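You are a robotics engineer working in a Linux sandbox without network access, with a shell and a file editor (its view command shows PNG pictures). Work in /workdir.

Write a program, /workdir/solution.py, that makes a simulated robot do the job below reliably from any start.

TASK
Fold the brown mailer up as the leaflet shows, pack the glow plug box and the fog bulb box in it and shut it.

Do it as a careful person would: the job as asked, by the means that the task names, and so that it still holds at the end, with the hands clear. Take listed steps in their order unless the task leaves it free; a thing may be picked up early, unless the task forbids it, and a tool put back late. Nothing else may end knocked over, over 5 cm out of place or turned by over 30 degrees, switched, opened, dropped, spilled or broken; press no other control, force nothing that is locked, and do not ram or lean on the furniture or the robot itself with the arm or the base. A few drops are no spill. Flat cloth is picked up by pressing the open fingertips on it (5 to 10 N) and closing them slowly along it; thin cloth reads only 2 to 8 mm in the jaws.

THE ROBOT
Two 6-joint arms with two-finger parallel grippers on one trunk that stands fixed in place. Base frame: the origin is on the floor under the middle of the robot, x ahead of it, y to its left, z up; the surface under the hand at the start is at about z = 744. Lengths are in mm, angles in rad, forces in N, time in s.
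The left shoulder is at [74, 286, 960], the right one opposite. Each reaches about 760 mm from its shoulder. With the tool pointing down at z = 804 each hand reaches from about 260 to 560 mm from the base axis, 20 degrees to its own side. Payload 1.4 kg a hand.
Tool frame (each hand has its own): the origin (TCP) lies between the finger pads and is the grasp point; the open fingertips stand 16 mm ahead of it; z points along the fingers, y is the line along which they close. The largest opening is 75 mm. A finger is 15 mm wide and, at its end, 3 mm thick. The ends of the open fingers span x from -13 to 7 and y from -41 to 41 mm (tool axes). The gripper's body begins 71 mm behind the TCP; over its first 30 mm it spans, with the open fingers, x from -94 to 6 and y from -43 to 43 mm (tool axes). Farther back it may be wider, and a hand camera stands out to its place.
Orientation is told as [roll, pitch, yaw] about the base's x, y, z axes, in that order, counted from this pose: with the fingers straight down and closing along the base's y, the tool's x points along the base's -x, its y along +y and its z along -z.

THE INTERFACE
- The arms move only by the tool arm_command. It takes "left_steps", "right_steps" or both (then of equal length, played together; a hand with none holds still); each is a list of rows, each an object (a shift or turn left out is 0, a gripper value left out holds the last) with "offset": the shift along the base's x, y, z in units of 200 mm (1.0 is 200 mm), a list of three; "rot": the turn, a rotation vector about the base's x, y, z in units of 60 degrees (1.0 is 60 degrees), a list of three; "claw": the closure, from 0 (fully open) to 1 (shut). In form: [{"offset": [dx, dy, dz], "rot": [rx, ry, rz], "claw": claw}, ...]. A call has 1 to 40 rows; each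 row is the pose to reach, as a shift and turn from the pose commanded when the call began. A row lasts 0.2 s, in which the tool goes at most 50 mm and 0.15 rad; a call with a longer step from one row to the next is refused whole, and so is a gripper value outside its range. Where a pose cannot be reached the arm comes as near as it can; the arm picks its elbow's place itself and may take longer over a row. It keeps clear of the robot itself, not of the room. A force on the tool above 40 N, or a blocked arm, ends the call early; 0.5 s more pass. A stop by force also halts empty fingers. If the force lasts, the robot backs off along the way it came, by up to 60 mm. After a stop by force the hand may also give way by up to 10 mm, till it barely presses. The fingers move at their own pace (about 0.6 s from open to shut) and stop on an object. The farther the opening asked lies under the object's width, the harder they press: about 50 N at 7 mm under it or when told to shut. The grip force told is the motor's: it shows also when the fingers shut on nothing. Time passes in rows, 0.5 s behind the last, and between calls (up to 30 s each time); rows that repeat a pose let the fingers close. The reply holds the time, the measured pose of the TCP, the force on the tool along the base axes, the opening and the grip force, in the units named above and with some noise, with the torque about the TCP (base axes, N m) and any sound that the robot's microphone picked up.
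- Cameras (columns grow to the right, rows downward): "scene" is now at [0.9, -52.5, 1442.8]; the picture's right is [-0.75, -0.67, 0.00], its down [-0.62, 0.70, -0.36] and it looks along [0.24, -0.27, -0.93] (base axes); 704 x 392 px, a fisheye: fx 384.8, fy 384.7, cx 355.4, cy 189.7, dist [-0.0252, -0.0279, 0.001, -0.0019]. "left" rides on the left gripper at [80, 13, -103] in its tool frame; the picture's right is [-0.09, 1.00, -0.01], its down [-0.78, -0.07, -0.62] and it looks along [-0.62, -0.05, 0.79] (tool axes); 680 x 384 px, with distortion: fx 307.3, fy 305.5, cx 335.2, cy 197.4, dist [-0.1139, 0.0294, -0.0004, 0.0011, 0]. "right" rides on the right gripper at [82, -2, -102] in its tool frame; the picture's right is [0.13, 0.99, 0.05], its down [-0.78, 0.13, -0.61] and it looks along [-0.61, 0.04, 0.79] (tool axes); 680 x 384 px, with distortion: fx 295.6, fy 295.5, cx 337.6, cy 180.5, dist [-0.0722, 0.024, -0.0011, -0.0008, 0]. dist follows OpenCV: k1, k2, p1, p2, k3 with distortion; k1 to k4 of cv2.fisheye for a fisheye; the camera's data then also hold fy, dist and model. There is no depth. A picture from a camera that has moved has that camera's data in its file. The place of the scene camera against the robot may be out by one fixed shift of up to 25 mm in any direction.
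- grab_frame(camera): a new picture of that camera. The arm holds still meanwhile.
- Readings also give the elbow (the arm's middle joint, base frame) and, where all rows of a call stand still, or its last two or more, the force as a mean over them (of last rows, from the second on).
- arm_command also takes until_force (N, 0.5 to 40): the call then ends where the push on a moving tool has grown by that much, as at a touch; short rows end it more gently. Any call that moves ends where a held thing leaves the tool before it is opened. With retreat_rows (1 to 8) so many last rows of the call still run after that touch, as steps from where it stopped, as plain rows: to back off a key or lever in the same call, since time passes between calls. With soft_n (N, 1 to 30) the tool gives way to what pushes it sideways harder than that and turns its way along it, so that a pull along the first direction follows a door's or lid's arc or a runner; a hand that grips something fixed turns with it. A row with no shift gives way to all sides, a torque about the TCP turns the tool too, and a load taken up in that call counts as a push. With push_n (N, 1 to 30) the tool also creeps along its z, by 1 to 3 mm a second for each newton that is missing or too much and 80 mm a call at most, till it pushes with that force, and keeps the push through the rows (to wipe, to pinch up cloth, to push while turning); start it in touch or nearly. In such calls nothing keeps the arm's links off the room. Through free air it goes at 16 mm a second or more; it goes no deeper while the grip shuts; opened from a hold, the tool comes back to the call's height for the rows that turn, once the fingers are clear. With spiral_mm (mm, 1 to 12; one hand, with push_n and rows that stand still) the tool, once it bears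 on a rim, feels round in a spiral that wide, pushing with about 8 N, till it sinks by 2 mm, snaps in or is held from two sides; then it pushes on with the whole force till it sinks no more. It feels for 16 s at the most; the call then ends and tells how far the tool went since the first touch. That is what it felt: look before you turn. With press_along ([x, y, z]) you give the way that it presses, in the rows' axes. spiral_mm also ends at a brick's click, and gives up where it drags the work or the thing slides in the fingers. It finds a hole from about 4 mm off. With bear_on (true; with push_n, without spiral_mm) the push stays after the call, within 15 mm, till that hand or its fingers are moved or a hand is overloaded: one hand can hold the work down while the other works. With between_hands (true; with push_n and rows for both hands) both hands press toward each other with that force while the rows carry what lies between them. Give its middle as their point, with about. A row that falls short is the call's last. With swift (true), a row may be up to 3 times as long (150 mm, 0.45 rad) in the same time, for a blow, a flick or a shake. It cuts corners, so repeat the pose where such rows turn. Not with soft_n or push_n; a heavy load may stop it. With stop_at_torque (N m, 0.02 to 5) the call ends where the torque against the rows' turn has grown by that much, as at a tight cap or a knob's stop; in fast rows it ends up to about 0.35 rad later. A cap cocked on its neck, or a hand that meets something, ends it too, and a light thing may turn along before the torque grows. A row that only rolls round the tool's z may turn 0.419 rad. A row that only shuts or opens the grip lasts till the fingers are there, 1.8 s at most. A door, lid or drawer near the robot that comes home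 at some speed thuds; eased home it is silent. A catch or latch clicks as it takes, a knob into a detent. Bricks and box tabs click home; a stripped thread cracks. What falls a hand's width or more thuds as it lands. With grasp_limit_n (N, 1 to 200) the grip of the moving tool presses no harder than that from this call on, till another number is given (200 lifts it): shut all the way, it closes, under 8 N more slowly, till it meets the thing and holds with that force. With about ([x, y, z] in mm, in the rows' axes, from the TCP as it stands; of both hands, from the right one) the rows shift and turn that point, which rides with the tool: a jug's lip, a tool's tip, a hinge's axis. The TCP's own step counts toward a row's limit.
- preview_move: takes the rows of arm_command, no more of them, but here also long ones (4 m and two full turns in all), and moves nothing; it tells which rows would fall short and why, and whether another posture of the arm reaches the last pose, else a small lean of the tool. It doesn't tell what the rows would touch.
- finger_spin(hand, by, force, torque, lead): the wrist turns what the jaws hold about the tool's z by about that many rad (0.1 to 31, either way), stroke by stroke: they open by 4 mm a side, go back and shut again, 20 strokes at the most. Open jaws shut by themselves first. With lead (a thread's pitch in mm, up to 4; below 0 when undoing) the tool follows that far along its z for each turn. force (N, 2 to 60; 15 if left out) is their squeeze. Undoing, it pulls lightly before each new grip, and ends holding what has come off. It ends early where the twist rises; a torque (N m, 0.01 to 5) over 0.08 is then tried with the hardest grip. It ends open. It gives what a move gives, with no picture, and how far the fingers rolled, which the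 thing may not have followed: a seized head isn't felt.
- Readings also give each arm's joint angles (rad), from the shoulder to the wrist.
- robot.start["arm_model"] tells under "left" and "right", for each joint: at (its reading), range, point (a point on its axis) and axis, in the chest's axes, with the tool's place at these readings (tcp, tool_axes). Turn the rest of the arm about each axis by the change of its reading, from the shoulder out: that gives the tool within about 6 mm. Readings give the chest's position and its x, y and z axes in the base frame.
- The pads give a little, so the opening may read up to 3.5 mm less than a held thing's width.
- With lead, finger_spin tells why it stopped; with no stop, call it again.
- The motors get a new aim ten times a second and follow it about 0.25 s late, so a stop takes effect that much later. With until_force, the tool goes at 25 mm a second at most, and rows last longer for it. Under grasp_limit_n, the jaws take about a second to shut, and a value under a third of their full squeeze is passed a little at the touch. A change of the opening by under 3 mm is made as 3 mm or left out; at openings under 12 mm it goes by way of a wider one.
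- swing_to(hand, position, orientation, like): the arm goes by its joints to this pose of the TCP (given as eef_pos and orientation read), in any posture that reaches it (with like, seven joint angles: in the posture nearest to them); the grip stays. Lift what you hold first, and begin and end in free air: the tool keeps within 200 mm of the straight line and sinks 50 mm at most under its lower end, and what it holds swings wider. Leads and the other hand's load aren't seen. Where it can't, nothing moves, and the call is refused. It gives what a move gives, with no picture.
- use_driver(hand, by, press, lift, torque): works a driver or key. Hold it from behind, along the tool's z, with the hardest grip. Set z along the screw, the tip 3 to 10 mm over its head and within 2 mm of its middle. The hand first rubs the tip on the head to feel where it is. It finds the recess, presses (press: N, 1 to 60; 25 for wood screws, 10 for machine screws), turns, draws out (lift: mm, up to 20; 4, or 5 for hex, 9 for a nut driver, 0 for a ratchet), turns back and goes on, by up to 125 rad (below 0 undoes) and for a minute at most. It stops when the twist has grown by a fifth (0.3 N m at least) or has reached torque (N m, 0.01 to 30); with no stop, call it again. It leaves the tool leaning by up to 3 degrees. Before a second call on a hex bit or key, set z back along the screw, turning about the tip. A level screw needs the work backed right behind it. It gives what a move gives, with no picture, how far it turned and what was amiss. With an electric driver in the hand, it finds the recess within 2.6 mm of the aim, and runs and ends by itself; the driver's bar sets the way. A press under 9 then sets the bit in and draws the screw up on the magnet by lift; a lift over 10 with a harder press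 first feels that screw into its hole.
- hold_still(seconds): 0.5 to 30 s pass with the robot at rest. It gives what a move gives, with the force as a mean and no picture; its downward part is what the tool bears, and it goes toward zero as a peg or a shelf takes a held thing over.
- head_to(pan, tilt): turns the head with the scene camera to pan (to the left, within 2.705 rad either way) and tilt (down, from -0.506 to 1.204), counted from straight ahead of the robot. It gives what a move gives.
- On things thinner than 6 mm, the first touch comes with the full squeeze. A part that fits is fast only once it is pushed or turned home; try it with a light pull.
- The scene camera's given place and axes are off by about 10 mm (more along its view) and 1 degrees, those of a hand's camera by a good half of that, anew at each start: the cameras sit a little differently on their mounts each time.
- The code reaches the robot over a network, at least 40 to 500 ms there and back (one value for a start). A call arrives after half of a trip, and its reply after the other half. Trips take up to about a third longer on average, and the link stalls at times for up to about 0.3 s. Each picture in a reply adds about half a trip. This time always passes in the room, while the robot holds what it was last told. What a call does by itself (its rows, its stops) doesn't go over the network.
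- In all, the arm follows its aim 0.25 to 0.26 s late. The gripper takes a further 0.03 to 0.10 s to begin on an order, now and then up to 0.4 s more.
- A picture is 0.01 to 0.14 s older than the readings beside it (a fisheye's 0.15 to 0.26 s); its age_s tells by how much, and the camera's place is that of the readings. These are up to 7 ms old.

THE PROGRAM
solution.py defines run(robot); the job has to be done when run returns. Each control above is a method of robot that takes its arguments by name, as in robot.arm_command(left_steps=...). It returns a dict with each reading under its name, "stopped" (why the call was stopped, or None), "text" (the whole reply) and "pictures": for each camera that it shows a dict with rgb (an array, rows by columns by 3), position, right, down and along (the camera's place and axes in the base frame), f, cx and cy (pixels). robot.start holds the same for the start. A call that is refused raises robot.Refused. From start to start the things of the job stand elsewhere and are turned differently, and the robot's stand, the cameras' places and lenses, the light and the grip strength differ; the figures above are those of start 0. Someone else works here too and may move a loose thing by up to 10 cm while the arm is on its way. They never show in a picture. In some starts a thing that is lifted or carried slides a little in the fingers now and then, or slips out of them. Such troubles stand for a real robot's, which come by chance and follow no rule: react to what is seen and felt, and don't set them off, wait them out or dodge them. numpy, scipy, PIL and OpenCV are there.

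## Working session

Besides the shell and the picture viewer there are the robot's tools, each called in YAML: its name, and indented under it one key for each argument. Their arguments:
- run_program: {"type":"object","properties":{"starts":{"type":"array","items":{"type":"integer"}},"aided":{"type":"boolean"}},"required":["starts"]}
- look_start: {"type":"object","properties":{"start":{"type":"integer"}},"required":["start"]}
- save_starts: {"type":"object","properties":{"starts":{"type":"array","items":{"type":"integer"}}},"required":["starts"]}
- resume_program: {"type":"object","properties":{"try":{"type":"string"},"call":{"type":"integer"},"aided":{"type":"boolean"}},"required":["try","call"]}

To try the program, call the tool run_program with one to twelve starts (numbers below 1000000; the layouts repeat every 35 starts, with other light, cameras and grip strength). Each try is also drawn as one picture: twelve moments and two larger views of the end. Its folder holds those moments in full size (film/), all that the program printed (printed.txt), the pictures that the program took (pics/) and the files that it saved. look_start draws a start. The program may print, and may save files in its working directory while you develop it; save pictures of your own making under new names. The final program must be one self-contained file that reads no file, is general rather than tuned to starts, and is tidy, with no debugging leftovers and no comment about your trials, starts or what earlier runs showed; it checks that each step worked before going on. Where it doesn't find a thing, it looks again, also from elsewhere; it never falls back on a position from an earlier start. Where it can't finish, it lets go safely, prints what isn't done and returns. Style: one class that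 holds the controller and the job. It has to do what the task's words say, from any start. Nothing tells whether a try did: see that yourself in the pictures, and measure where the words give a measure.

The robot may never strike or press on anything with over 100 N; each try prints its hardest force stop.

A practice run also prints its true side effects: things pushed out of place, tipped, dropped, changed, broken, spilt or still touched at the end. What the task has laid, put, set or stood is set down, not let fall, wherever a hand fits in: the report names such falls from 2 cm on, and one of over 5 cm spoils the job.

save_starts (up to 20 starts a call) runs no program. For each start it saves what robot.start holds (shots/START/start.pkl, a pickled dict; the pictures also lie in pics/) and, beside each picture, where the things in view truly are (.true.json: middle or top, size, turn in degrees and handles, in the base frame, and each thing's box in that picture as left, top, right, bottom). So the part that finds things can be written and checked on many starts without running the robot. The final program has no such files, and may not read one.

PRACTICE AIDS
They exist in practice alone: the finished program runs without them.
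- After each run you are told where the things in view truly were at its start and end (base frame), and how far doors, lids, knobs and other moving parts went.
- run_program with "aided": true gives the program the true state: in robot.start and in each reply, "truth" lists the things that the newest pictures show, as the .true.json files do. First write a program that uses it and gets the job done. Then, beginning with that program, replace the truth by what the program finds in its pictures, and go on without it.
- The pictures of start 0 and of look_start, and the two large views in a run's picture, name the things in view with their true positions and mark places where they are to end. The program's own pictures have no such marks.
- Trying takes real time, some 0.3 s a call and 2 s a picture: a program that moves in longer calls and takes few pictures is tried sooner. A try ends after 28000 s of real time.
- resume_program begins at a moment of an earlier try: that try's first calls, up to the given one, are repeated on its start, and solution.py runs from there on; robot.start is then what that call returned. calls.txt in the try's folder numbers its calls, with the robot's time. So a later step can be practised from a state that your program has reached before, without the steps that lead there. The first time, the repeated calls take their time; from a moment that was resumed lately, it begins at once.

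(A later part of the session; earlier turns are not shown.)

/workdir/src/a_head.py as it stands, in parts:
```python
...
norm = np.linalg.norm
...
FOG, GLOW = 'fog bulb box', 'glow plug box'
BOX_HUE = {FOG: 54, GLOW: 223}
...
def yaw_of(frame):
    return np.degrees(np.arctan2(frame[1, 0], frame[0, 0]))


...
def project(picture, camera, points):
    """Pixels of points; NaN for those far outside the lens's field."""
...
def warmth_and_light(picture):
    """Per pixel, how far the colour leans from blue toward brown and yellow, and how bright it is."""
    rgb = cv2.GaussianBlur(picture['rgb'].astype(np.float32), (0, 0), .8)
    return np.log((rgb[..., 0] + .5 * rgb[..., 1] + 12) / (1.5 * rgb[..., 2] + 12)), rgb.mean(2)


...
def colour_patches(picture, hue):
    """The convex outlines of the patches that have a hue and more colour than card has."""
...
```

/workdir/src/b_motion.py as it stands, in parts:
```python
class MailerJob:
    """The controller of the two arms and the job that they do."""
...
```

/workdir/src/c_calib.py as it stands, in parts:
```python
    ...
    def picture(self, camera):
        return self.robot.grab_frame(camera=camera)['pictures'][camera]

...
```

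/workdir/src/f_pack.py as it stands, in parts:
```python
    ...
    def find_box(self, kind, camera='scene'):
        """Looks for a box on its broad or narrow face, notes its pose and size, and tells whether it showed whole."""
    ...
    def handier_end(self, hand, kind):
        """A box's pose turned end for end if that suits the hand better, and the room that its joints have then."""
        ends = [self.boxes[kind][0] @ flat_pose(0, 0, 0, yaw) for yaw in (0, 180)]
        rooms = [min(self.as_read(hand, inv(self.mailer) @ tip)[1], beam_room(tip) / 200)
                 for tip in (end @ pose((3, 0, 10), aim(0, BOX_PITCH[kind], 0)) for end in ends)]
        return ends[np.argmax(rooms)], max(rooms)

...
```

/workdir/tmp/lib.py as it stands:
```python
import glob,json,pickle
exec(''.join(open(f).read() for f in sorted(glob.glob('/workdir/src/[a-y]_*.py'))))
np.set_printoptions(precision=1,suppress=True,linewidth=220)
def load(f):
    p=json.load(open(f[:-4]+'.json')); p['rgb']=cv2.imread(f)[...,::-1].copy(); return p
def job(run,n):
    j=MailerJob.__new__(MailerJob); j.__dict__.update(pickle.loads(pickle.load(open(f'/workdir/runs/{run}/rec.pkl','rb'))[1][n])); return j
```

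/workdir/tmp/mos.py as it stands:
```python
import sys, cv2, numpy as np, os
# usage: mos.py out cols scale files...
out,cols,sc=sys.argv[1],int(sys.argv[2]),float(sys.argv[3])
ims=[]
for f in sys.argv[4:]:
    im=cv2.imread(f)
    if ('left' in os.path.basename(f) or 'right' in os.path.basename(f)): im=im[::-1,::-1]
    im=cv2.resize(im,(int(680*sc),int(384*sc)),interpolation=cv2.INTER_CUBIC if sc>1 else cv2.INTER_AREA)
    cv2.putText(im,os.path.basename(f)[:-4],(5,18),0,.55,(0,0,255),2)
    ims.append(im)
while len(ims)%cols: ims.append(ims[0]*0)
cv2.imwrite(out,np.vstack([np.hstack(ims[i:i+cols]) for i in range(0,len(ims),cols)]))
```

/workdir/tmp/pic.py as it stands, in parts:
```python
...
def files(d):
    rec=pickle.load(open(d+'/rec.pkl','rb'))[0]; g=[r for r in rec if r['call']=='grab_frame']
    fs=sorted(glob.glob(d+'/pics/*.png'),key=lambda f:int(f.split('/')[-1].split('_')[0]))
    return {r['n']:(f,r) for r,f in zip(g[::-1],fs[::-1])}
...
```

```bash
cd /workdir && python3 tmp/lg.py 088_start40 69 92 | cut -c1-170; ls runs/088_start40/pics | head -50 | tr '\n' ' '; cat tmp/pic.py
```

```text
69 l(-320 -185 215) w75 r(480 -168 215) w75 M(25 0 1|0/0)
70 look (406 48|-91) u0.00
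73 r(465 -184 67) M(-3 2 1|0/0)
74 r(431 -95 41)
75 r(433 -103 41)
76 r(433 -102 102)
77 r(452 -166 215) w75
78 l(-348 -184 215) w75 r(452 -166 215) w75
79 look (406 48|-91) u0.00
82 r(465 -184 67)
83 r(431 -95 41)
84 r(433 -102 41)
85 r(432 -102 100)
86 r(452 -166 215) w75
87 l(-348 -184 215) w75 r(452 -166 215) w75
88 look (406 48|-91) u0.00
91 r(465 -184 67)
92 r(431 -95 41)
000_left.json 000_left.png 000_right.json 000_right.png 000_scene.json 000_scene.png 003_scene.json 003_scene.png 005_left.json 005_left.png 006_right.json 006_right.png 009_left.json 009_left.png 010_right.json 010_right.png 012_left.json 012_left.png 013_right.json 013_right.png 016_left.json 016_left.png 017_right.json 017_right.png 020_left.json 020_left.png 021_right.json 021_right.png 023_left.json 023_left.png 024_right.json 024_right.png 027_left.json 027_left.png 028_right.json 028_right.png 031_left.json 031_left.png 032_right.json 032_right.png 035_scene.json 035_scene.png 037_scene.json 037_scene.png 038_scene.json 038_scene.png 039_scene.json 039_scene.png 049_scene.json 049_scene.png # pic.py run call [call..] : crops of scene pictures taken by these calls -> tmp/a.png
import sys,glob,pickle,cv2,numpy as np
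def files(d):
    rec=pickle.load(open(d+'/rec.pkl','rb'))[0]; g=[r for r in rec if r['call']=='grab_frame']
    fs=sorted(glob.glob(d+'/pics/*.png'),key=lambda f:int(f.split('/')[-1].split('_')[0]))
    return {r['n']:(f,r) for r,f in zip(g[::-1],fs[::-1])}
if __name__=='__main__':
    d=sorted(glob.glob(f'/workdir/runs/*{sys.argv[1]}*'))[-1]; F=files(d); ims=[]
    for n in map(int,sys.argv[2:]):
        n=min(F,key=lambda k:abs(k-n)); im=cv2.imread(F[n][0])
        im=cv2.resize(im[50:270,230:470],None,fx=2,fy=2,interpolation=cv2.INTER_CUBIC) if 'scene' in F[n][0] else cv2.resize(im[::-1,::-1][:,130:550],(480,440))
        ims.append(cv2.putText(im.copy(),str(n),(5,20),0,.7,(0,0,255),2))
    while len(ims)>3 and len(ims)%3: ims.append(ims[0]*0)
    cv2.imwrite('/workdir/tmp/a.png',np.vstack([np.hstack(ims[i:i+3]) for i in range(0,len(ims),3)]))
```

```bash
cd /workdir && cat > tmp/full.py <<'EOF'
# full.py run:call ... -> tmp/a.png whole pictures stacked (2 per row)
import sys,glob,cv2,numpy as np
sys.path.insert(0,'/workdir/tmp')
from pic import files
ims=[]
for a in sys.argv[1:]:
    r,n=a.split(':'); d=sorted(glob.glob(f'/workdir/runs/*{r}*'))[-1]; F=files(d); n=min(F,key=lambda k:abs(k-int(n)))
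    im=cv2.resize(cv2.imread(F[n][0]),(704,392)); ims.append(cv2.putText(im,f'{r}:{n}',(5,20),0,.6,(0,0,255),2))
if len(ims)>1 and len(ims)%2: ims.append(ims[0]*0)
cv2.imwrite('/workdir/tmp/a.png',np.vstack([np.hstack(ims[i:i+2]) for i in range(0,len(ims),2)]))
EOF
python3 tmp/full.py 088_start40:31 088_start40:79
```

```text
(no output)
```

View /workdir/tmp/a.png

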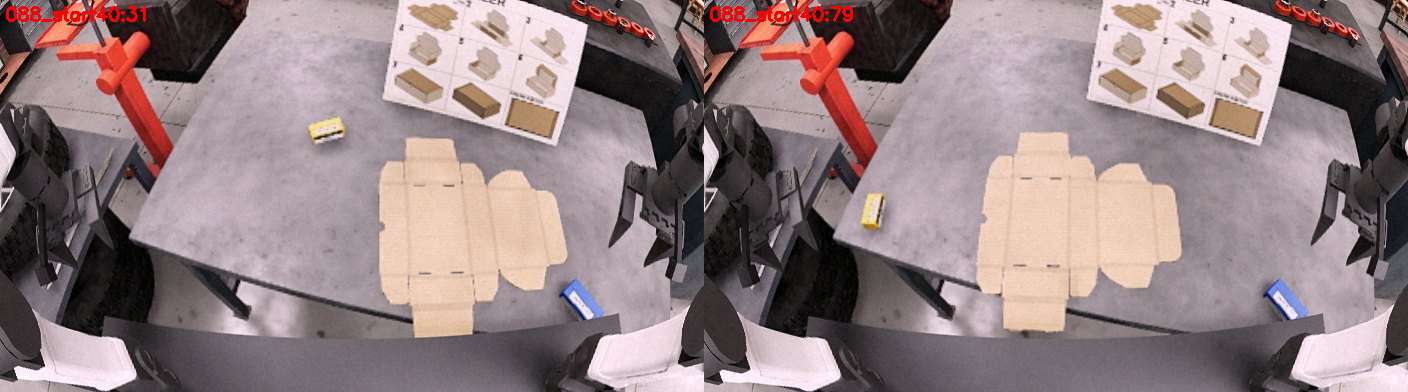

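```bash
cd /workdir && cat > tmp/st.py <<'EOF'
import sys,glob,pickle,numpy as np
np.set_printoptions(precision=1,suppress=True,linewidth=200)
def load(run):
    d=sorted(glob.glob(f'/workdir/runs/*{run}*'))[-1]; rec,states=pickle.load(open(d+'/rec.pkl','rb')); return d,{r['n']:r for r in rec},states
def truth(rec,n,name):
    for k in sorted(rec,reverse=True):
        if k<=n:
            for t in rec[k].get('truth') or []:
                if name in t['name']: return k,t
EOF
python3 - <<'EOF'
import sys; sys.path.insert(0,'tmp')
from st import *
for run,n in (('088_start40',82),('088_start42',999),('088_start48',999)):
    d,rec,states=load(run); n=min(n,max(states)); s=pickle.loads(states[n])
    for k,(b,sz) in s['boxes'].items():
        m,t=truth(rec,n,k); print(run,k,b[:3,3],'%.0f'%np.degrees(np.arctan2(b[1,0],b[0,0])),sz,'| true',m,t['centre'],t['yaw'],t['size'],t['tilt'])
    print(s['edge'])
EOF
cat dev/dry.py | head -60; grep -n 'SETBACK\|^#' runs/088_start42/log.txt runs/088_start48/log.txt | cut -c1-120
```

```text
088_start40 fog bulb box [417.  387.2 745.2] -0 [66.7 33.8 24.9] | true 82 [420.0, 392.0, 760.0] 0.0 [70.0, 35.0, 27.0] 0
088_start40 glow plug box [ 215.3 -413.3  745.2] 41 [89.9 23.4 40.4] | true 82 [214.0, -415.0, 759.0] -144.0 [95.0, 43.0, 25.0] 0
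(np.float64(0.25), np.int64(239))
088_start42 fog bulb box [ 411.4 -468.6  742.5] 67 [72.8 36.9 27.2] | true 273 [411.0, -465.0, 759.0] 66.0 [74.0, 37.0, 27.0] 0
088_start42 glow plug box [401.9 391.6 742.5] 1 [102.4  46.1  26.6] | true 273 [398.0, 392.0, 758.0] 1.0 [104.0, 47.0, 25.0] 0
(np.float64(0.050000000000000044), np.int64(295))
088_start48 fog bulb box [434.5 -50.  736. ] 2 [73.1 35.6 27.3] | true 489 [427.0, -45.0, 756.0] -178.0 [69.0, 35.0, 30.0] 0
088_start48 glow plug box [ 638.6 -646.4  736. ] 135 [104.4  27.1  47. ] | true 489 [412.0, 588.0, 751.0] 84.0 [95.0, 43.0, 25.0] 0
(np.float64(-0.14), np.int64(227))
# offline check: python3 dev/dry.py X yaw "folds-dict" "stmt; stmt"
import sys,glob; sys.path[:0]=['/workdir/dev']
exec(''.join(open(f).read() for f in sorted(glob.glob('/workdir/src/[a-y]_*.py'))))
from scipy.spatial import cKDTree
import traceback
def require(*a): pass
def box(x,y,z,st=7): return np.stack(np.meshgrid(*[np.linspace(a,b,max(2,int(abs(b-a)/st)+1)) for a,b in(x,y,z)]),-1).reshape(-1,3)
def cyl(c,r,z): return np.array([[c[0]+r*cos(a),c[1]+r*sin(a),k] for a in range(0,360,20) for k in np.arange(z[0],z[1],7)])
def parts(w,C={}):
    w=int(w/4)*4
    if w not in C:
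        f=[]
        for z in np.arange(0,88,5):
            x0=np.interp(z,[0,20,40,60,75,82],[-10,-18,-32,-52,-75,-94]); t=np.interp(z,[0,20,40,60,80],[2.5,9,18,27,37])
            for sg in(1,-1): f.append(box((x0,7),(sg*w/2,sg*(w/2+t)),(-z,-z)))
        f=np.vstack(f)
        C[w]=dict(finger=f[f[:,2]<-44],body=box((-94,6),(-43,43),(-87,-117)),wrist=cyl((-44,0),30,(-215,-117)),cam=np.vstack([box((68,100),(-22,22),(-112,-145)),box((0,70),(-8,8),(-130,-150))]))
    return C[w]
J5=box((-25,90),(-30,30),(-28,100),10)
def world(h,T,w):
    d={k:carry(T,v) for k,v in parts(w).items()}; q=joints_for(h,T)[0]; W=T[:3,3]-T[:3,:3]@WRIST_TO_TIP
    d['j5']=carry(pose(W,turn([0,0,q[0]])@turn([0,q[1]+q[2]+q[3]-np.pi,0])),J5); return d
PP={}
for k,(_,_,_,o) in PANELS.items():
    g=box((o[:,0].min(),o[:,0].max()),(o[:,1].min(),o[:,1].max()),(1.5,1.5),5)[::2]; PP[k]=g[[cv2.pointPolygonTest(o.astype('f'),tuple(p[:2]),False)>=0 for p in g]]
class Dry(MailerJob):
    def __init__(s,X,yaw,folds):
        s.mailer=flat_pose(X,0,748,yaw); s.folds=dict(folds); s.arm_error={h:np.zeros(18) for h in SIDE}; s.opening={h:OPEN for h in SIDE}
        s.ordered={h:pose((230,400*g,960),aim(30*g)) for h,g in SIDE.items()}; s.calls=[]
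    def read_pose(s,h): return s.ordered[h]
    def station(s,h,p,a,o=0.,f=0,force=None,lowest=True): return MailerJob.station(s,h,p,a,o,f,force if FF else None,lowest)
    def look(s,*a,**k): return True
    def require_card(s,*a): pass
    def workplace(s,*a): return s.mailer
    locked={}; clicks=0
    pics=look
    def play(s,rows,options):
        fr=[f for f in traceback.extract_stack() if f.name not in('play','move','<genexpr>','shift')][-1]
        n=len(next(iter(rows.values()))); full={h:rows.get(h,[(s.ordered[h],s.opening[h])]*n) for h in SIDE}
        s.calls.append((fr.name,list(rows),full,dict(s.folds),s.mailer))
        for h,p in rows.items(): s.ordered[h],s.opening[h]=p[-1]
        s.clicks=2; s.reading={'text':'click','stopped':None,**{h+'_gripper_width':max(s.opening[h],2.) for h in SIDE}}
        return True
    def report(s):
        for i,(name,hands,rows,f0,M) in enumerate(s.calls):
            f1=s.calls[i+1][3] if i+1<len(s.calls) else s.folds; n=len(rows['left']); bad={}
            def note(key,v,lim,k):
                if v<lim and v<bad.get(key,(99,))[0]: bad[key]=(v,k)
            for k in sorted({*range(0,n,2),n-1}):
                for h in hands: note(h[0]+' room',100*joints_for(h,rows[h][k][0])[1],5,k)
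                if FF: continue
                W={h:world(h,*rows[h][k]) for h in SIDE}; u=(k+1)/n
                P=panel_poses({p:(1-u)*f0.get(p,0)+u*f1.get(p,0) for p in PANELS}); names=[p for p in PP for _ in PP[p]]
                tree=cKDTree(np.vstack([carry(M@P[p],PP[p]) for p in PP]))
                note('hands',cKDTree(np.vstack(list(W['left'].values()))).query(np.vstack(list(W['right'].values())),distance_upper_bound=40)[0].min(),28,k)
                for h in SIDE:
                    for part,pts in W[h].items():
                        d,j=tree.query(pts,distance_upper_bound=15)
                        if d.min()<15 and (part,names[j[d.argmin()]])!=('finger','front'): note(f'{h[0]}.{part}~{names[j[d.argmin()]]}',d.min(),10,k)
                        note(f'{h[0]}.{part}~beam',norm(np.maximum(0,np.maximum(pts-[156,360,920],[-100,-360,860]-pts)),axis=1).min(),30,k)
runs/088_start42/log.txt:2:# 0 find the mailer @ 0
runs/088_start42/log.txt:13:# 1 make room @ 29
runs/088_start42/log.txt:32:# 2 raise the front wall @ 54
runs/088_start42/log.txt:58:# 3 raise the back wall @ 79
runs/088_start42/log.txt:81:# 4 set the back wall upright @ 101
runs/088_start42/log.txt:105:# 5 fold the left ears in @ 124
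runs/088_start42/log.txt:133:# 6 fold the right ears in @ 151
runs/088_start42/log.txt:161:# 7 roll the left wall @ 178
runs/088_start42/log.txt:197:# 8 roll the right wall @ 213
runs/088_start42/log.txt:218:# 9 pack the fog bulb box @ 233
runs/088_start42/log.txt:222:SETBACK the right hand has missed the fog bulb box
runs/088_start42/log.txt:228:SETBACK the right hand has missed the fog bulb box
runs/088_start42/log.txt:234:SETBACK the right hand has missed the fog bulb box
runs/088_start42/log.txt:240:SETBACK the right hand has missed the fog bulb box
runs/088_start42/log.txt:246:SETBACK the right hand has missed the fog bulb box
runs/088_start48/log.txt:2:# 0 find the mailer @ 0
runs/088_start48/log.txt:13:# 1 make room @ 29
runs/088_start48/log.txt:130:SETBACK there is no room to fold the mailer
runs/088_start48/log.txt:138:# 2 raise the front wall @ 192
runs/088_start48/log.txt:164:# 3 raise the back wall @ 217
runs/088_start48/log.txt:187:SETBACK the back wall does not stay up
runs/088_start48/log.txt:212:# 4 set the back wall upright @ 264
runs/088_start48/log.txt:236:# 5 fold the left ears in @ 287
runs/088_start48/log.txt:264:# 6 fold the right ears in @ 314
runs/088_start48/log.txt:292:# 7 roll the left wall @ 341
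runs/088_start48/log.txt:328:# 8 roll the right wall @ 376
runs/088_start48/log.txt:349:# 9 pack the fog bulb box @ 396
runs/088_start48/log.txt:365:# 10 pack the glow plug box @ 414
runs/088_start48/log.txt:374:SETBACK the left hand has missed the glow plug box
runs/088_start48/log.txt:386:SETBACK the left hand has missed the glow plug box
runs/088_start48/log.txt:398:SETBACK the left hand has missed the glow plug box
runs/088_start48/log.txt:410:SETBACK the left hand has missed the glow plug box
runs/088_start48/log.txt:422:SETBACK the left hand has missed the glow plug box
```

```bash
cd /workdir && python3 tmp/lg.py 088_start42 233 245 | cut -c1-170; python3 tmp/lg.py 088_start48 29 110 | grep -v '215) w75\|22[0-9]) w75' | cut -c1-170; python3 tmp/full.py 088_start42:236 088_start42:238 088_start48:31 088_start48:417
```

```text
233 look (435 13|-0) u0.00 ERR right top:-7 ERR right inner:8 front:84 rfe:90 ro:90 rt:84 ri:96
# 9 pack the fog bulb box @ 233
234 look (435 13|-0) u0.00 ERR right top:-7 ERR right inner:8 lid:-12
235 l(-206 386 218) w75 r(-204 -414 218)e(-5 -1 -4) w75 M(-3 1 3|0/0) lbe=90 lfe=90 liw=90 low=90 lwt=89 rbe=90 rfe=90 riw=88 row=90 rwt=91
237 r(-33 -502 80)e(-6 3 -3) w75
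SETBACK the right hand has missed the fog bulb box
240 l(-206 386 218) w75
241 r(-204 -414 218) w75
242 look (435 14|-0) u0.00 ERR right top:-7 ERR right inner:8
243 l(-206 386 218) w75 r(-204 -414 218) w75
245 r(-34 -501 80)e(-6 2 -2) w75
SETBACK the right hand has missed the fog bulb box
31 look (379 129|-22) u0.00
34 l(275 -211 55)e(-0 2 5)
35 l(206 -137 20)e(22 -8 15)F(0 -1 7)
36 l(196 -137 20)e(26 -6 14)F(2 -3 6) M(-13 3 3|0/0)
37 l(222 -143 94)
40 look (376 134|-23) u0.00
43 l(223 -145 54)e(-4 4 -4) M(-9 1 3|1/0)
44 l(154 -73 22)e(22 -6 10)F(2 -2 6) M(-63 31 3|3/0)
45 l(143 -75 22)e(24 -4 10)F(3 -3 7) M(-70 35 3|3/0)
46 l(167 -79 92)
49 look (332 190|-21) u0.00
52 r(591 -676 75) M(-8 0 3|1/0)
53 r(500 -631 40)e(-4 2 -5)
54 r(518 -637 40)
55 r(515 -636 98)e(-4 1 -5)
58 look (332 190|-21) u0.00
61 r(593 -676 75)e(-3 1 -5)
62 r(501 -632 40)
63 r(515 -637 40)
64 r(520 -637 104)
67 look (332 190|-21) u0.00
70 r(589 -674 77)
71 r(498 -629 41)
72 r(515 -635 41)
73 r(511 -634 97)
76 look (332 190|-21) u0.00
79 r(590 -673 77)
80 r(499 -629 42)
81 r(514 -634 42)e(-4 0 -5)
82 r(510 -634 97)
83 r(114 -588 224) w74
85 look (332 190|-21) u0.00
88 r(589 -674 76)
89 r(497 -629 41)
90 r(511 -634 41)
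91 r(511 -634 101)e(-4 1 -5)
94 look (332 190|-21) u0.00
97 r(593 -676 75)
98 r(501 -631 40)e(-4 1 -4)
99 r(519 -637 40)e(-4 2 -5)
100 r(515 -635 95)
103 look (332 190|-21) u0.00
106 r(589 -674 77)e(3 0 4)
107 r(498 -629 42)
108 r(508 -634 42)e(-6 2 -5)
109 r(518 -636 42)
110 r(518 -636 102)
```

View /workdir/tmp/a.png

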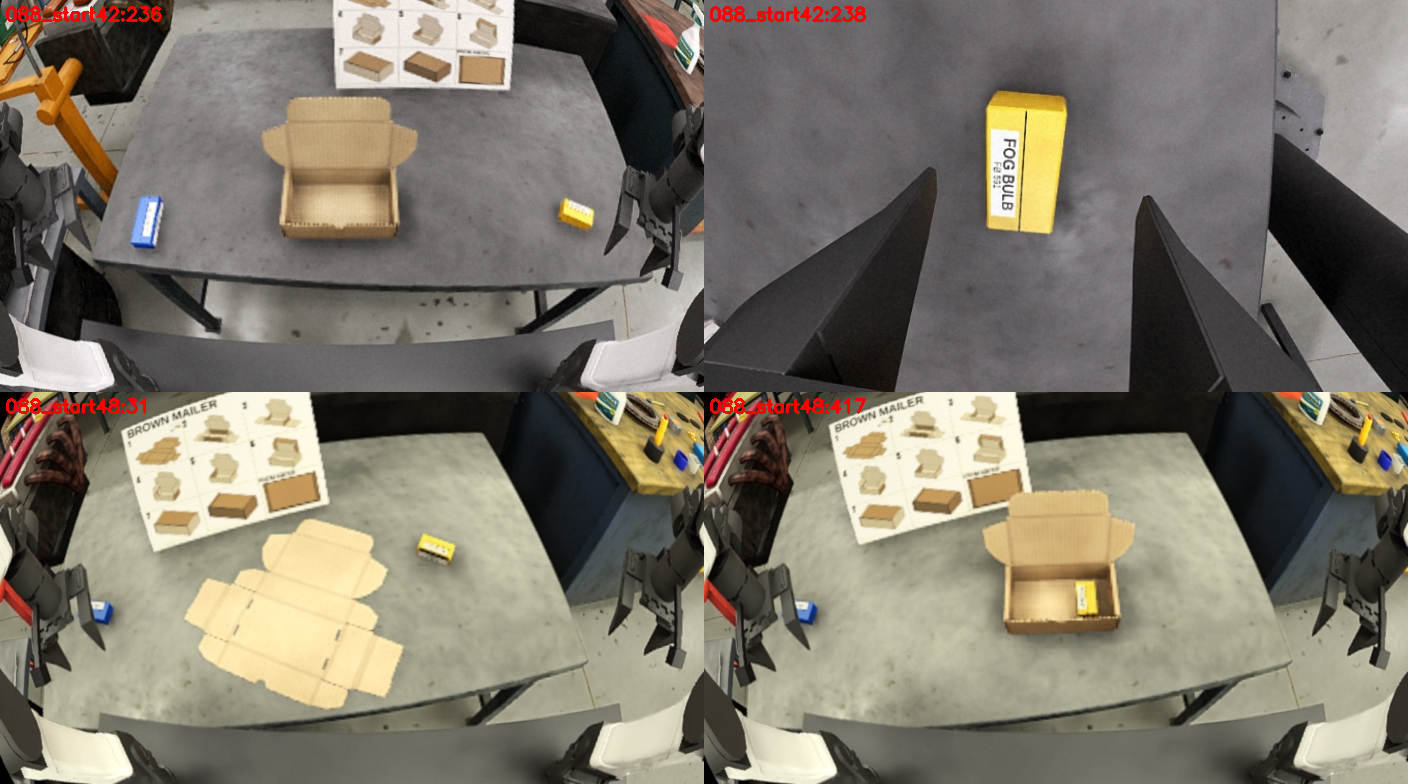

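```bash
cd /workdir && cat dev/data.py; cat dev/trk.py | head -60; ls shots | wc -l; ls dev tmp | tr '\n' ' '
```

```text
# collects looks of aided runs -> tmp/looks.pkl
import sys; sys.path[:0]=['/workdir/tmp']
from lib import *
from pic import files
out=[]
for d in sorted(sum((glob.glob(f'/workdir/runs/{r}*') for r in sys.argv[1:]),[])):
    rec,states=pickle.load(open(d+'/rec.pkl','rb')); stage={}; cur='-'
    for l in open(d+'/log.txt'):
        if l[0]=='#': cur=l[2:].strip()
        elif l[0].isdigit(): stage[int(l.split()[0])]=cur
    for n,(f,r) in sorted(files(d).items()):
        if r['cam']!='scene' or n-1 not in states: continue
        a,b=pickle.loads(states[n-1]),pickle.loads(states[n])
        if 't2w' not in a: continue
        T={t['name'].replace('brown mailer','').strip() or 'M':t for t in r.get('truth',[])}
        rd=[q for q in rec if q['n']<n and 'left_eef_pos' in q]
        if not rd or not T: continue
        out.append(dict(run=d.split('/')[-1],n=n,f=f,before=a,after=b,T=T,reading={k:v for k,v in rd[-1].items() if k!='truth'},stage=stage.get(max([k for k in stage if k<n],default=0),'-')))
pickle.dump(out,open('/workdir/tmp/looks.pkl','wb')); print(len(out))
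# offline tracker test: python3 dev/trk.py filter [step] -> tmp/trk.pkl
import sys,time,os; os.environ['OMP_NUM_THREADS']=os.environ['OPENBLAS_NUM_THREADS']='1'; sys.path[:0]=['/workdir/tmp']
from lib import *
cv2.setNumThreads(1)
LONG={k:{'front':'front wall','back':'back wall','flap':'tuck flap'}.get(k,k.replace('outer','outer wall').replace('inner','inner wall').replace('top','wall top').replace('wing','lid wing')) for k in PANELS}
L=pickle.load(open('/workdir/tmp/looks.pkl','rb'))
L=[l for l in L if not np.array_equal(l['before']['mailer'],l['after']['mailer']) or l['before']['folds']!=l['after']['folds']]
def state_of(d): return np.array([*d['mailer'][:2,3],yaw_of(d['mailer']),*(d['folds'].get(k,0) for k in CREASES)])
def backdrop(run,C={}):
    if run not in C:
        l=[l for l in L if l['run'].split('_')[1]==run.split('_')[1]][0]; p=load(l['f']); a=l['after']
        m=paint(mailer_outlines(p,pose((0,0,-a['mailer'][2,3]))@a['scene_camera'],state_of(a)),np.ones((18,1)),np.s_[0:392,0:704])[1::3,1::3,0]
        C[run]=cv2.dilate(np.uint8((card_and_shade(p)[0]>.3)&(cv2.dilate(m,np.ones((13,13)))==0)),np.ones((5,5)))>0
    return C[run]
def one(l,keep=False,off=None):
    j=MailerJob.__new__(MailerJob); j.__dict__.update(pickle.loads(pickle.dumps(l['before']))); j.reading=l['reading']; p=load(l['f']); j.picture=lambda c:p
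    j.backdrop=backdrop(l['run'])
    j.folds={k:v for k,v in j.folds.items() if abs(v)>7 or k=='lid' and j.folds.get('back',0)>7}; j.locked={}
    for h in SIDE:
        if j.folds.get(h+' top',0)>65:
            n={h+' outer':90,h+' top':84,h+' inner':96,h+' front ear':90,h+' back ear':90}; j.folds.update(n); j.locked.update(n)
    if len(j.locked)==10: j.locked.update(front=89,back=91)
    pr=[q for q in L if q['run']==l['run'] and q['n']<l['n']]; j.seen_folds={k:v for k,v in (pr[-1]['after']['folds'] if pr else j.folds).items() if k in j.folds}
    if off is not None: off(j)
    t=time.process_time()
    try: j.look()
    except Failure: pass
    t=time.process_time()-t; r=(state_of(j.__dict__),0,j.unlike,0,np.ones((392,704)))
    e=state_of(j.__dict__)-state_of(l['after']); e[2]=(e[2]+180)%360-180; e[3:][[LONG[k] not in l['T'] for k in CREASES]]=np.nan
    return (e,r[1],r[2],t)+((j,p,r) if keep else ())
def show(ls,off=None):
    ims=[]
    for l in ls:
        e,c,u,t,j,p,r=one(l,True,off); print(l['run'],l['n'],e,'%.0f %.3f'%(c,u))
        im=p['rgb'][...,::-1]*(.55+.45*r[4][...,None]); im=cv2.resize(np.uint8(im[50:310,200:500]),None,fx=2,fy=2,interpolation=cv2.INTER_CUBIC)
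        for _,px in mailer_outlines(p,pose((0,0,-j.mailer[2,3]))@j.scene_camera,r[0]): cv2.polylines(im,[np.int32(16*(2*(px[1::2]-(200,50))+.5))],True,(255,0,0),1,cv2.LINE_AA,4)
        ims.append(im)
    while len(ims)%3: ims.append(ims[0]*0)
    cv2.imwrite('/workdir/tmp/a.png',np.vstack([np.hstack(ims[i:i+3]) for i in range(0,len(ims),3)]))
def kick(j):
    g=np.random.default_rng(int(j.mailer[0,3]*1000)); a=g.uniform(0,360); j.mailer=j.mailer@flat_pose(100*cos(a),100*sin(a),0,g.uniform(-30,30))
def pick(run,*ns): return [l for l in L if run in l['run'] and l['n'] in ns]
NAMES='x y yaw'.split()+[''.join(w[0] for w in k.split()) if ' ' in k else k[:4] for k in CREASES]
def report(S,R):
    import warnings; warnings.simplefilter('ignore')
    E=np.array([r[0] for r in R]); print(' '*15,' '.join('%5s'%k for k in NAMES),'time %.1f'%np.mean([r[3] for r in R]))
    for st in dict.fromkeys(l['stage'] for l in S):
        i=[k for k,l in enumerate(S) if l['stage']==st]
        print('%-11s%4d'%(st,len(i)),' '.join('%5.1f'%v for v in np.nanmax(abs(E[i]),0)),'u %.3f'%max(R[k][2] for k in i))
    print('%-15s'%'median',' '.join('%5.1f'%v for v in np.nanmedian(E,0))); print('%-15s'%'90%',' '.join('%5.1f'%v for v in np.nanpercentile(abs(E),90,0)))
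if __name__=='__main__':
    from multiprocessing import Pool
    S=[l for l in L if re.search(sys.argv[1],l['run']+l['stage'])][::int((sys.argv+[1])[2])]
    R=Pool(2).map(partial(one,off=kick if len(sys.argv)>3 else None),S); pickle.dump(([(l['run'],l['n'],l['stage']) for l in S],R),open('/workdir/tmp/trk.pkl','wb')); report(S,R)
35
dev: base0.py base1.py build.py data.py dry.py final.py flat.py geo.py harness.py kin.py kin2.py rk.py trk.py  tmp: a.png b.png br.py bx.py col.py e.py e028.py e029.py e031.py e033.py e051.py e068.py e_fold_old.py ed.py efull.py f_7_10_left.png f_7_11_right.png f_7_13_left.png f_7_14_right.png f_7_16_left.png f_7_17_right.png f_7_19_left.png f_7_20_right.png f_7_22_left.png f_7_23_right.png f_7_25_left.png f_7_26_right.png f_7_28_left.png f_7_29_right.png f_7_31_left.png f_7_32_right.png f_7_34_left.png f_7_35_right.png f_7_37_left.png f_7_38_right.png f_7_3_scene.png f_7_40_left.png f_7_41_right.png f_7_43_left.png f_7_44_right.png f_7_4_left.png f_7_5_right.png f_7_7_left.png f_7_8_right.png f_9_10_left.png f_9_11_right.png f_9_13_left.png f_9_14_right.png f_9_16_left.png f_9_17_right.png f_9_19_left.png f_9_20_right.png f_9_22_left.png f_9_23_right.png f_9_25_left.png f_9_26_right.png f_9_28_left.png f_9_29_right.png f_9_31_left.png f_9_32_right.png f_9_34_left.png f_9_35_right.png f_9_37_left.png f_9_38_right.png f_9_3_scene.png f_9_40_left.png f_9_41_right.png f_9_43_left.png f_9_44_right.png f_9_4_left.png f_9_5_right.png f_9_7_left.png f_9_8_right.png fits.pkl full.py j.py last.sh lg.py lib.py looks.pkl mos.py ortho.npy ortho.py pic.py rect.py rk.py sheet0.png sheet1.png sheet2.png show.sh src_079 st.py stat.py sub.py survey.py t.py t1.py t2.py t3.py t4.py t5.py tips.py top.py trk.pkl 
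```

```bash
cd /workdir && cat tmp/lib.py; cat >> tmp/st.py <<'EOF'
def job(run,n):
    """job state just before the picture call nearest n, with picture() stubbed"""
    import lib; from pic import files
    d,rec,states=load(run); F=files(d); n=min(F,key=lambda k:abs(k-n))
    j=lib.MailerJob.__new__(lib.MailerJob); j.load=None; j.__dict__.update(pickle.loads(states[n-1])); p=lib.load(F[n][0]); j.picture=lambda c:p
    j.reading=[q for k,q in sorted(rec.items()) if k<n and 'left_eef_pos' in q][-1]
    return j,p,F[n][1]
EOF
python3 - <<'EOF'
import sys; sys.path.insert(0,'tmp')
from lib import *
import st
j,p,r=st.job('088_start42',238)
print(r['cam'],j.handier_end('right',FOG)[1],yaw_of(j.handier_end('right',FOG)[0]))
print(j.find_box(FOG,'right'),[(round(f[0],1),f[1][:3,3],yaw_of(f[1]),f[2]) for f in j.fits][:3])
print(j.handier_end('right',FOG)[1],yaw_of(j.handier_end('right',FOG)[0]))
print([ (q.min(0),q.max(0)) for q in colour_patches(p,54)])
rgb=p['rgb'].astype(np.float32)+6
print(cv2.cvtColor(rgb[150:200,325:335].mean((0,1))[None,None],cv2.COLOR_RGB2HSV),rgb[150:200,325:335].mean((0,1)),rgb[150:200,400:420].mean((0,1)))
EOF
```

```text
import glob,json,pickle
exec(''.join(open(f).read() for f in sorted(glob.glob('/workdir/src/[a-y]_*.py'))))
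np.set_printoptions(precision=1,suppress=True,linewidth=220)
def load(f):
    p=json.load(open(f[:-4]+'.json')); p['rgb']=cv2.imread(f)[...,::-1].copy(); return p
def job(run,n):
    j=MailerJob.__new__(MailerJob); j.__dict__.update(pickle.loads(pickle.load(open(f'/workdir/runs/{run}/rec.pkl','rb'))[1][n])); return j
right 0.39346400464832865 64.65270522828672
True [(np.float64(0.8), array([ 411.5, -468.5,  742.5]), np.float64(66.71732899206705), array([72.7, 36.8, 27.1])), (np.float64(0.7), array([ 411.5, -468.5,  742.5]), np.float64(66.40204687515535), array([72.7, 36.8, 27.1])), (np.float64(0.8), array([ 411.5, -468.5,  742.5]), np.float64(66.72609469935635), array([72.7, 36.8, 27.1]))]
0.4172407511387384 -113.5367625586628
[(array([270.7,  87.3]), array([351. , 228.3])), (array([271.3,  88. ]), array([350., 226.]))]
[[[ 51.1   0.5 257.6]]] [257.6 238.2 126.6] [129.  124.3 127.6]
```

```bash
cd /workdir && cat > dev/cand.py <<'EOF'
# all accepted box candidates in head pictures (working view of runs + start views) -> features of true and false ones
import sys,os; os.environ['OMP_NUM_THREADS']=os.environ['OPENBLAS_NUM_THREADS']='1'; sys.path[:0]=['/workdir/tmp']
from lib import *
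from pic import files
import st
cv2.setNumThreads(1)
def cases():
    out=[]
    for d in sorted(glob.glob('/workdir/runs/*_start*')):
        if d.split('/')[-1][:3] not in sys.argv[1:] or not os.path.exists(d+'/rec.pkl'): continue
        _,rec,states=st.load(d.split('/')[-1]); F=files(d); S=[n for n in sorted(F) if F[n][1]['cam']=='scene' and n>27 and n-1 in states]
        for n in S[1:2]+S[6:-8:12]+S[-8::4]:
            T={k:st.truth(rec,n,k) for k in BOX_HUE}
            out.append((d.split('/')[-1],n,F[n][0],states[n-1],{k:v and v[1]['centre'] for k,v in T.items()}))
    return out
def one(c):
    run,n,f,state,T=c; j=MailerJob.__new__(MailerJob); j.locked={}; j.__dict__.update(pickle.loads(state)); p=load(f); j.picture=lambda c:p; o=[]
    for k in BOX_HUE:
        j.boxes={}; j.find_box(k); got=False; seen=[]
        for m,b,sz in sorted(j.fits,key=lambda f:f[0]):
            if any(norm(b[:2,3]-q)<30 for q in seen): continue
            seen.append(b[:2,3]); ok=T[k] is not None and norm(b[:2,3]-T[k][:2])<35; got|=ok
            if not ok: o.append(('FALSE',run,n,k[:4],'%.1f'%m,b[:2,3],sz,project(p,j.scene_camera,b[:3,3]),T[k]))
        if not got: o.append(('miss',run,n,k[:4],T[k],'lid %.0f'%j.folds.get('lid',0)))
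    return o
if __name__=='__main__':
    from multiprocessing import Pool
    C=cases(); print(len(C))
    for o in Pool(2).map(one,C):
        for l in o: print(*l)
EOF
time python3 dev/cand.py 069 078 080 088
```

```text
192
miss 069_start1 30 fog  [317.0, -209.0, 753.0] lid 0
miss 069_start1 30 glow [425.0, 344.0, 752.0] lid 0
FALSE 069_start1 29 fog  0.4 [454.9  92.3] [72.7 36.8 27.1] [311.9 200.1] [317.0, -209.0, 753.0]
miss 069_start1 29 fog  [317.0, -209.0, 753.0] lid 0
FALSE 069_start1 29 glow 0.5 [ 281.5 -548.6] [105.1  47.3  27.3] [610.7 267.8] [425.0, 344.0, 752.0]
miss 069_start1 29 glow [425.0, 344.0, 752.0] lid 0
FALSE 069_start11 29 fog  0.4 [ 581.6 -323.8] [75. 38. 28.] [483.6 153.6] [549.0, -307.0, 746.0]
miss 069_start11 29 fog  [549.0, -307.0, 746.0] lid 0
miss 069_start13 30 glow [412.0, 588.0, 751.0] lid 0
FALSE 069_start13 29 fog  0.7 [ 587.9 -163.5] [72.1 36.5 26.9] [415.9 154. ] [545.0, -161.0, 753.0]
miss 069_start13 29 fog  [545.0, -161.0, 753.0] lid 0
miss 069_start13 29 glow [412.0, 588.0, 751.0] lid 0
miss 069_start14 30 fog  [317.0, -209.0, 753.0] lid 0
miss 069_start14 30 glow [425.0, 344.0, 752.0] lid 0
FALSE 069_start20 29 fog  0.7 [266.3 282.9] [80.1 40.6 29.9] [194.7 297.1] [229.0, 276.0, 748.0]
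miss 069_start20 29 fog  [229.0, 276.0, 748.0] lid 0
FALSE 069_start20 29 glow 0.5 [ 346.7 -148.9] [100.2  45.1  26. ] [419.2 261.1] [312.0, -133.0, 748.0]
miss 069_start20 29 glow [312.0, -133.0, 748.0] lid 0
miss 078_start36 135 fog  [395.0, 389.0, 753.0] lid 1
miss 078_start36 215 glow [272.0, -552.0, 752.0] lid -8
miss 078_start46 164 glow [404.0, 397.0, 746.0] lid 1
miss 078_start46 241 fog  [410.0, -214.0, 828.0] lid -5
miss 078_start57 145 fog  [498.0, -393.0, 746.0] lid 0
miss 078_start57 145 glow [381.0, 423.0, 746.0] lid 0
miss 078_start57 165 fog  [498.0, -393.0, 746.0] lid 1
miss 078_start57 165 glow [381.0, 423.0, 746.0] lid 1
miss 078_start57 190 fog  [498.0, -393.0, 746.0] lid 0
miss 078_start57 190 glow [381.0, 423.0, 746.0] lid 0
miss 078_start62 193 glow [424.0, 394.0, 750.0] lid 3
miss 078_start62 269 fog  [431.0, -222.0, 834.0] lid -6
miss 078_start67 242 fog  [412.0, -218.0, 844.0] lid -6
miss 080_start70 106 fog  [394.0, 389.0, 758.0] lid 0
miss 080_start70 189 fog  [394.0, 389.0, 758.0] lid 0
miss 080_start70 256 fog  [453.0, 38.0, 761.0] lid -6
miss 080_start72 101 glow [463.0, -396.0, 761.0] lid 0
miss 080_start72 185 fog  [362.0, 390.0, 761.0] lid 0
miss 080_start72 185 glow [463.0, -396.0, 761.0] lid 0
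miss 080_start73 108 fog  [452.0, -389.0, 755.0] lid 0
miss 080_start73 191 fog  [452.0, -389.0, 755.0] lid 0
miss 080_start74 100 glow [490.0, 391.0, 747.0] lid 0
miss 080_start74 180 glow [490.0, 391.0, 747.0] lid 0
miss 080_start74 250 glow [490.0, 391.0, 747.0] lid -4
miss 080_start76 187 fog  [350.0, 396.0, 759.0] lid 0
miss 080_start78 106 glow [408.0, 392.0, 756.0] lid 0
miss 080_start78 189 glow [408.0, 392.0, 756.0] lid 0
miss 088_start42 107 fog  [411.0, -465.0, 759.0] lid 0
miss 088_start42 107 glow [398.0, 392.0, 758.0] lid 0
miss 088_start42 184 fog  [411.0, -465.0, 759.0] lid 0
miss 088_start44 96 fog  [499.0, 424.0, 755.0] lid 0
miss 088_start44 174 fog  [499.0, 424.0, 755.0] lid 0
miss 088_start44 316 fog  [499.0, 424.0, 755.0] lid -16
miss 088_start44 352 fog  [499.0, 424.0, 755.0] lid -16
FALSE 088_start47 31 fog  1.2 [590.1 116. ] [71.1 36.  26.5] [379.2 149.5] [522.0, -243.0, 763.0]
miss 088_start47 31 fog  [522.0, -243.0, 763.0] lid 0
miss 088_start47 31 glow [472.0, 490.0, 761.0] lid 0
miss 088_start47 39 fog  [522.0, -243.0, 763.0] lid 0
miss 088_start47 39 glow [472.0, 490.0, 761.0] lid 0
miss 088_start47 51 fog  [522.0, -243.0, 763.0] lid 0
miss 088_start47 51 glow [472.0, 490.0, 761.0] lid 0
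FALSE 088_start48 31 glow 2.0 [ 639.4 -645.3] [103.3  26.9  46.5] [604.7 134.8] [412.0, 588.0, 751.0]
miss 088_start48 31 glow [412.0, 588.0, 751.0] lid 0
FALSE 088_start48 42 glow 2.1 [ 640.1 -647. ] [106.4  27.7  47.9] [605.1 134.6] [412.0, 588.0, 751.0]
miss 088_start48 42 glow [412.0, 588.0, 751.0] lid 0
FALSE 088_start48 78 glow 2.3 [ 641.6 -648.2] [107.8  28.   48.5] [605.2 134.2] [412.0, 588.0, 751.0]
miss 088_start48 78 glow [412.0, 588.0, 751.0] lid 0
FALSE 088_start48 115 glow 2.6 [ 639.7 -648. ] [106.   27.6  47.7] [605.4 134.7] [412.0, 588.0, 751.0]
miss 088_start48 115 glow [412.0, 588.0, 751.0] lid 0
miss 088_start48 157 glow [412.0, 588.0, 751.0] lid 0
miss 088_start48 358 glow [412.0, 588.0, 751.0] lid 0
FALSE 088_start48 417 glow 2.3 [ 641.3 -649.2] [101.5  26.4  45.7] [605.5 134.3] [412.0, 588.0, 751.0]
miss 088_start48 417 glow [412.0, 588.0, 751.0] lid -16
FALSE 088_start48 447 glow 2.4 [ 641.1 -648.6] [107.2  27.9  48.3] [605.4 134.3] [412.0, 588.0, 751.0]
miss 088_start48 447 glow [412.0, 588.0, 751.0] lid -16
FALSE 088_start48 468 glow 2.3 [ 639.9 -649. ] [106.1  27.6  47.8] [605.7 134.7] [412.0, 588.0, 751.0]
miss 088_start48 468 glow [412.0, 588.0, 751.0] lid -16
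miss 088_start50 31 fog  [488.0, -274.0, 746.0] lid 0
miss 088_start50 52 fog  [488.0, -274.0, 746.0] lid 0
miss 088_start50 153 fog  [413.0, -392.0, 746.0] lid 0
miss 088_start50 230 fog  [413.0, -392.0, 746.0] lid 0
miss 088_start50 298 fog  [411.0, -234.0, 826.0] lid -13
miss 088_start51 101 fog  [364.0, -388.0, 751.0] lid 0
miss 088_start51 101 glow [486.0, 393.0, 750.0] lid 0
miss 088_start51 179 glow [486.0, 393.0, 750.0] lid 0
miss 088_start52 101 fog  [460.0, -391.0, 756.0] lid 0
miss 088_start52 101 glow [413.0, 392.0, 755.0] lid 0
miss 088_start52 173 fog  [460.0, -391.0, 756.0] lid 0
miss 088_start52 173 glow [413.0, 392.0, 755.0] lid 0
miss 088_start52 241 glow [413.0, 392.0, 755.0] lid -11
miss 088_start53 272 fog  [365.0, 390.0, 754.0] lid -13
real	0m38.870s
user	1m7.345s
sys	0m1.293s
```

```bash
cd /workdir && python3 tmp/full.py 088_start50:31 088_start47:3
```

```text
(no output)
```

View /workdir/tmp/a.png

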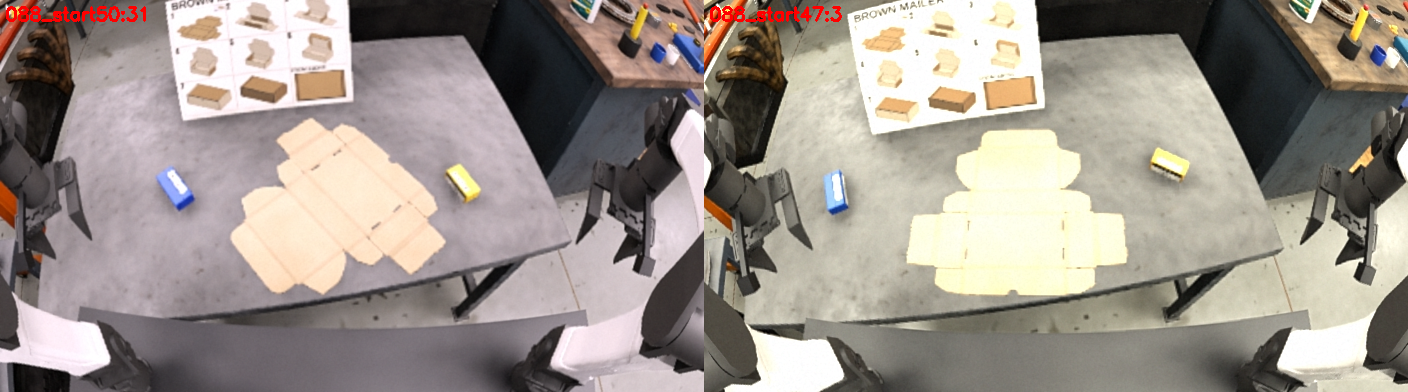

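```bash
cd /workdir && python3 - <<'EOF'
import glob,json
o={}
for f in glob.glob('shots/*/pics/*.true.json')+glob.glob('shots/*/*.true.json'):
    d=json.load(open(f)); d=d if isinstance(d,list) else d.get('things',d)
    for t in d:
        if t['name'].endswith(' box') : o[f.split('/')[1],t['name']]=(t['size'],t['tilt'],t['foot_top_z'][1]-t['foot_top_z'][0])
import numpy as np
for k in {n for _,n in o}: v=[x for (s,n),x in o.items() if n==k]; print(k,len(v),sorted({x[1] for x in v}),np.min([x[0] for x in v],0),np.max([x[0] for x in v],0))
EOF
python3 - <<'EOF'
import sys; sys.path.insert(0,'/workdir/tmp')
from lib import *
p=load('/workdir/runs/088_start47/pics/003_scene.png'); w,l=warmth_and_light(p)
for y,x in((240,310),(160,310),(240,220),(280,310),(240,480),(200,180),(120,400)): print((y,x),p['rgb'][y-5:y+5,x-5:x+5].mean((0,1)),'%.3f %.3f'%(w[y-5:y+5,x-5:x+5].mean(),w[y-5:y+5,x-5:x+5].std()))
EOF
python3 tmp/lg.py 088_start47 0 999 | grep -i 'setback\|^#' | head; python3 tmp/mos.py tmp/a.png 3 .66 runs/088_start47/pics/000_*.png
```

```text
fog bulb box 35 [0] [69. 35. 26.] [80. 41. 30.]
glow plug box 35 [0] [92. 42. 24.] [107.  48.  28.]
(240, 310) [254.6 254.7 233.3] 0.085 0.005
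(160, 310) [254.7 254.6 214.4] 0.166 0.011
(240, 220) [254.3 254.4 227.3] 0.109 0.007
(280, 310) [254.1 254.1 216.7] 0.154 0.013
(240, 480) [188.2 183.9 168.2] 0.101 0.004
(200, 180) [208.7 205.2 188.5] 0.092 0.004
(120, 400) [187.5 183.9 168.6] 0.095 0.003
# 0 find the mailer @ 0
SETBACK the flat mailer is nowhere to be seen
SETBACK the flat mailer is nowhere to be seen
SETBACK the flat mailer is nowhere to be seen
SETBACK the flat mailer is nowhere to be seen
SETBACK the flat mailer is nowhere to be seen
    require(tries_left, setback)
```

View /workdir/tmp/a.png

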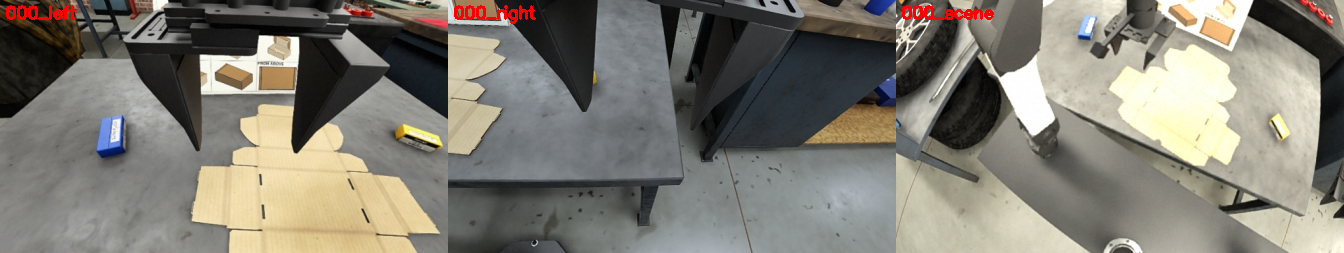

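save_starts:
  starts: [100,101,102,103,104,105,106,107,108,109,110,111,112,113,114,115,116,117,118,119]

```text
shots/100: start.pkl, pics/000_scene.true.json, pics/000_right.true.json, pics/000_left.true.json
shots/101: start.pkl, pics/000_scene.true.json, pics/000_right.true.json, pics/000_left.true.json
shots/102: start.pkl, pics/000_scene.true.json, pics/000_right.true.json, pics/000_left.true.json
shots/103: start.pkl, pics/000_scene.true.json, pics/000_right.true.json, pics/000_left.true.json
shots/104: start.pkl, pics/000_scene.true.json, pics/000_right.true.json, pics/000_left.true.json
shots/105: start.pkl, pics/000_scene.true.json, pics/000_right.true.json, pics/000_left.true.json
shots/106: start.pkl, pics/000_scene.true.json, pics/000_right.true.json, pics/000_left.true.json
shots/107: start.pkl, pics/000_scene.true.json, pics/000_right.true.json, pics/000_left.true.json
shots/108: start.pkl, pics/000_scene.true.json, pics/000_right.true.json, pics/000_left.true.json
shots/109: start.pkl, pics/000_scene.true.json, pics/000_right.true.json, pics/000_left.true.json
shots/110: start.pkl, pics/000_scene.true.json, pics/000_right.true.json, pics/000_left.true.json
shots/111: start.pkl, pics/000_scene.true.json, pics/000_right.true.json, pics/000_left.true.json
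shots/112: start.pkl, pics/000_scene.true.json, pics/000_right.true.json, pics/000_left.true.json
shots/113: start.pkl, pics/000_scene.true.json, pics/000_right.true.json, pics/000_left.true.json
shots/114: start.pkl, pics/000_scene.true.json, pics/000_right.true.json, pics/000_left.true.json
shots/115: start.pkl, pics/000_scene.true.json, pics/000_right.true.json, pics/000_left.true.json
shots/116: start.pkl, pics/000_scene.true.json, pics/000_right.true.json, pics/000_left.true.json
shots/117: start.pkl, pics/000_scene.true.json, pics/000_right.true.json, pics/000_left.true.json
shots/118: start.pkl, pics/000_scene.true.json, pics/000_right.true.json, pics/000_left.true.json
shots/119: start.pkl, pics/000_scene.true.json, pics/000_right.true.json, pics/000_left.true.json
```

save_starts:
  starts: [120,121,122,123,124,125,126,127,128,129,130,131,132,133,134,135,136,137,138,139]

```text
shots/120: start.pkl, pics/000_scene.true.json, pics/000_right.true.json, pics/000_left.true.json
shots/121: start.pkl, pics/000_scene.true.json, pics/000_right.true.json, pics/000_left.true.json
shots/122: start.pkl, pics/000_scene.true.json, pics/000_right.true.json, pics/000_left.true.json
shots/123: start.pkl, pics/000_scene.true.json, pics/000_right.true.json, pics/000_left.true.json
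shots/124: start.pkl, pics/000_scene.true.json, pics/000_right.true.json, pics/000_left.true.json
shots/125: start.pkl, pics/000_scene.true.json, pics/000_right.true.json, pics/000_left.true.json
shots/126: start.pkl, pics/000_scene.true.json, pics/000_right.true.json, pics/000_left.true.json
shots/127: start.pkl, pics/000_scene.true.json, pics/000_right.true.json, pics/000_left.true.json
shots/128: start.pkl, pics/000_scene.true.json, pics/000_right.true.json, pics/000_left.true.json
shots/129: start.pkl, pics/000_scene.true.json, pics/000_right.true.json, pics/000_left.true.json
shots/130: start.pkl, pics/000_scene.true.json, pics/000_right.true.json, pics/000_left.true.json
shots/131: start.pkl, pics/000_scene.true.json, pics/000_right.true.json, pics/000_left.true.json
shots/132: start.pkl, pics/000_scene.true.json, pics/000_right.true.json, pics/000_left.true.json
shots/133: start.pkl, pics/000_scene.true.json, pics/000_right.true.json, pics/000_left.true.json
shots/134: start.pkl, pics/000_scene.true.json, pics/000_right.true.json, pics/000_left.true.json
shots/135: start.pkl, pics/000_scene.true.json, pics/000_right.true.json, pics/000_left.true.json
shots/136: start.pkl, pics/000_scene.true.json, pics/000_right.true.json, pics/000_left.true.json
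shots/137: start.pkl, pics/000_scene.true.json, pics/000_right.true.json, pics/000_left.true.json
shots/138: start.pkl, pics/000_scene.true.json, pics/000_right.true.json, pics/000_left.true.json
shots/139: start.pkl, pics/000_scene.true.json, pics/000_right.true.json, pics/000_left.true.json
```

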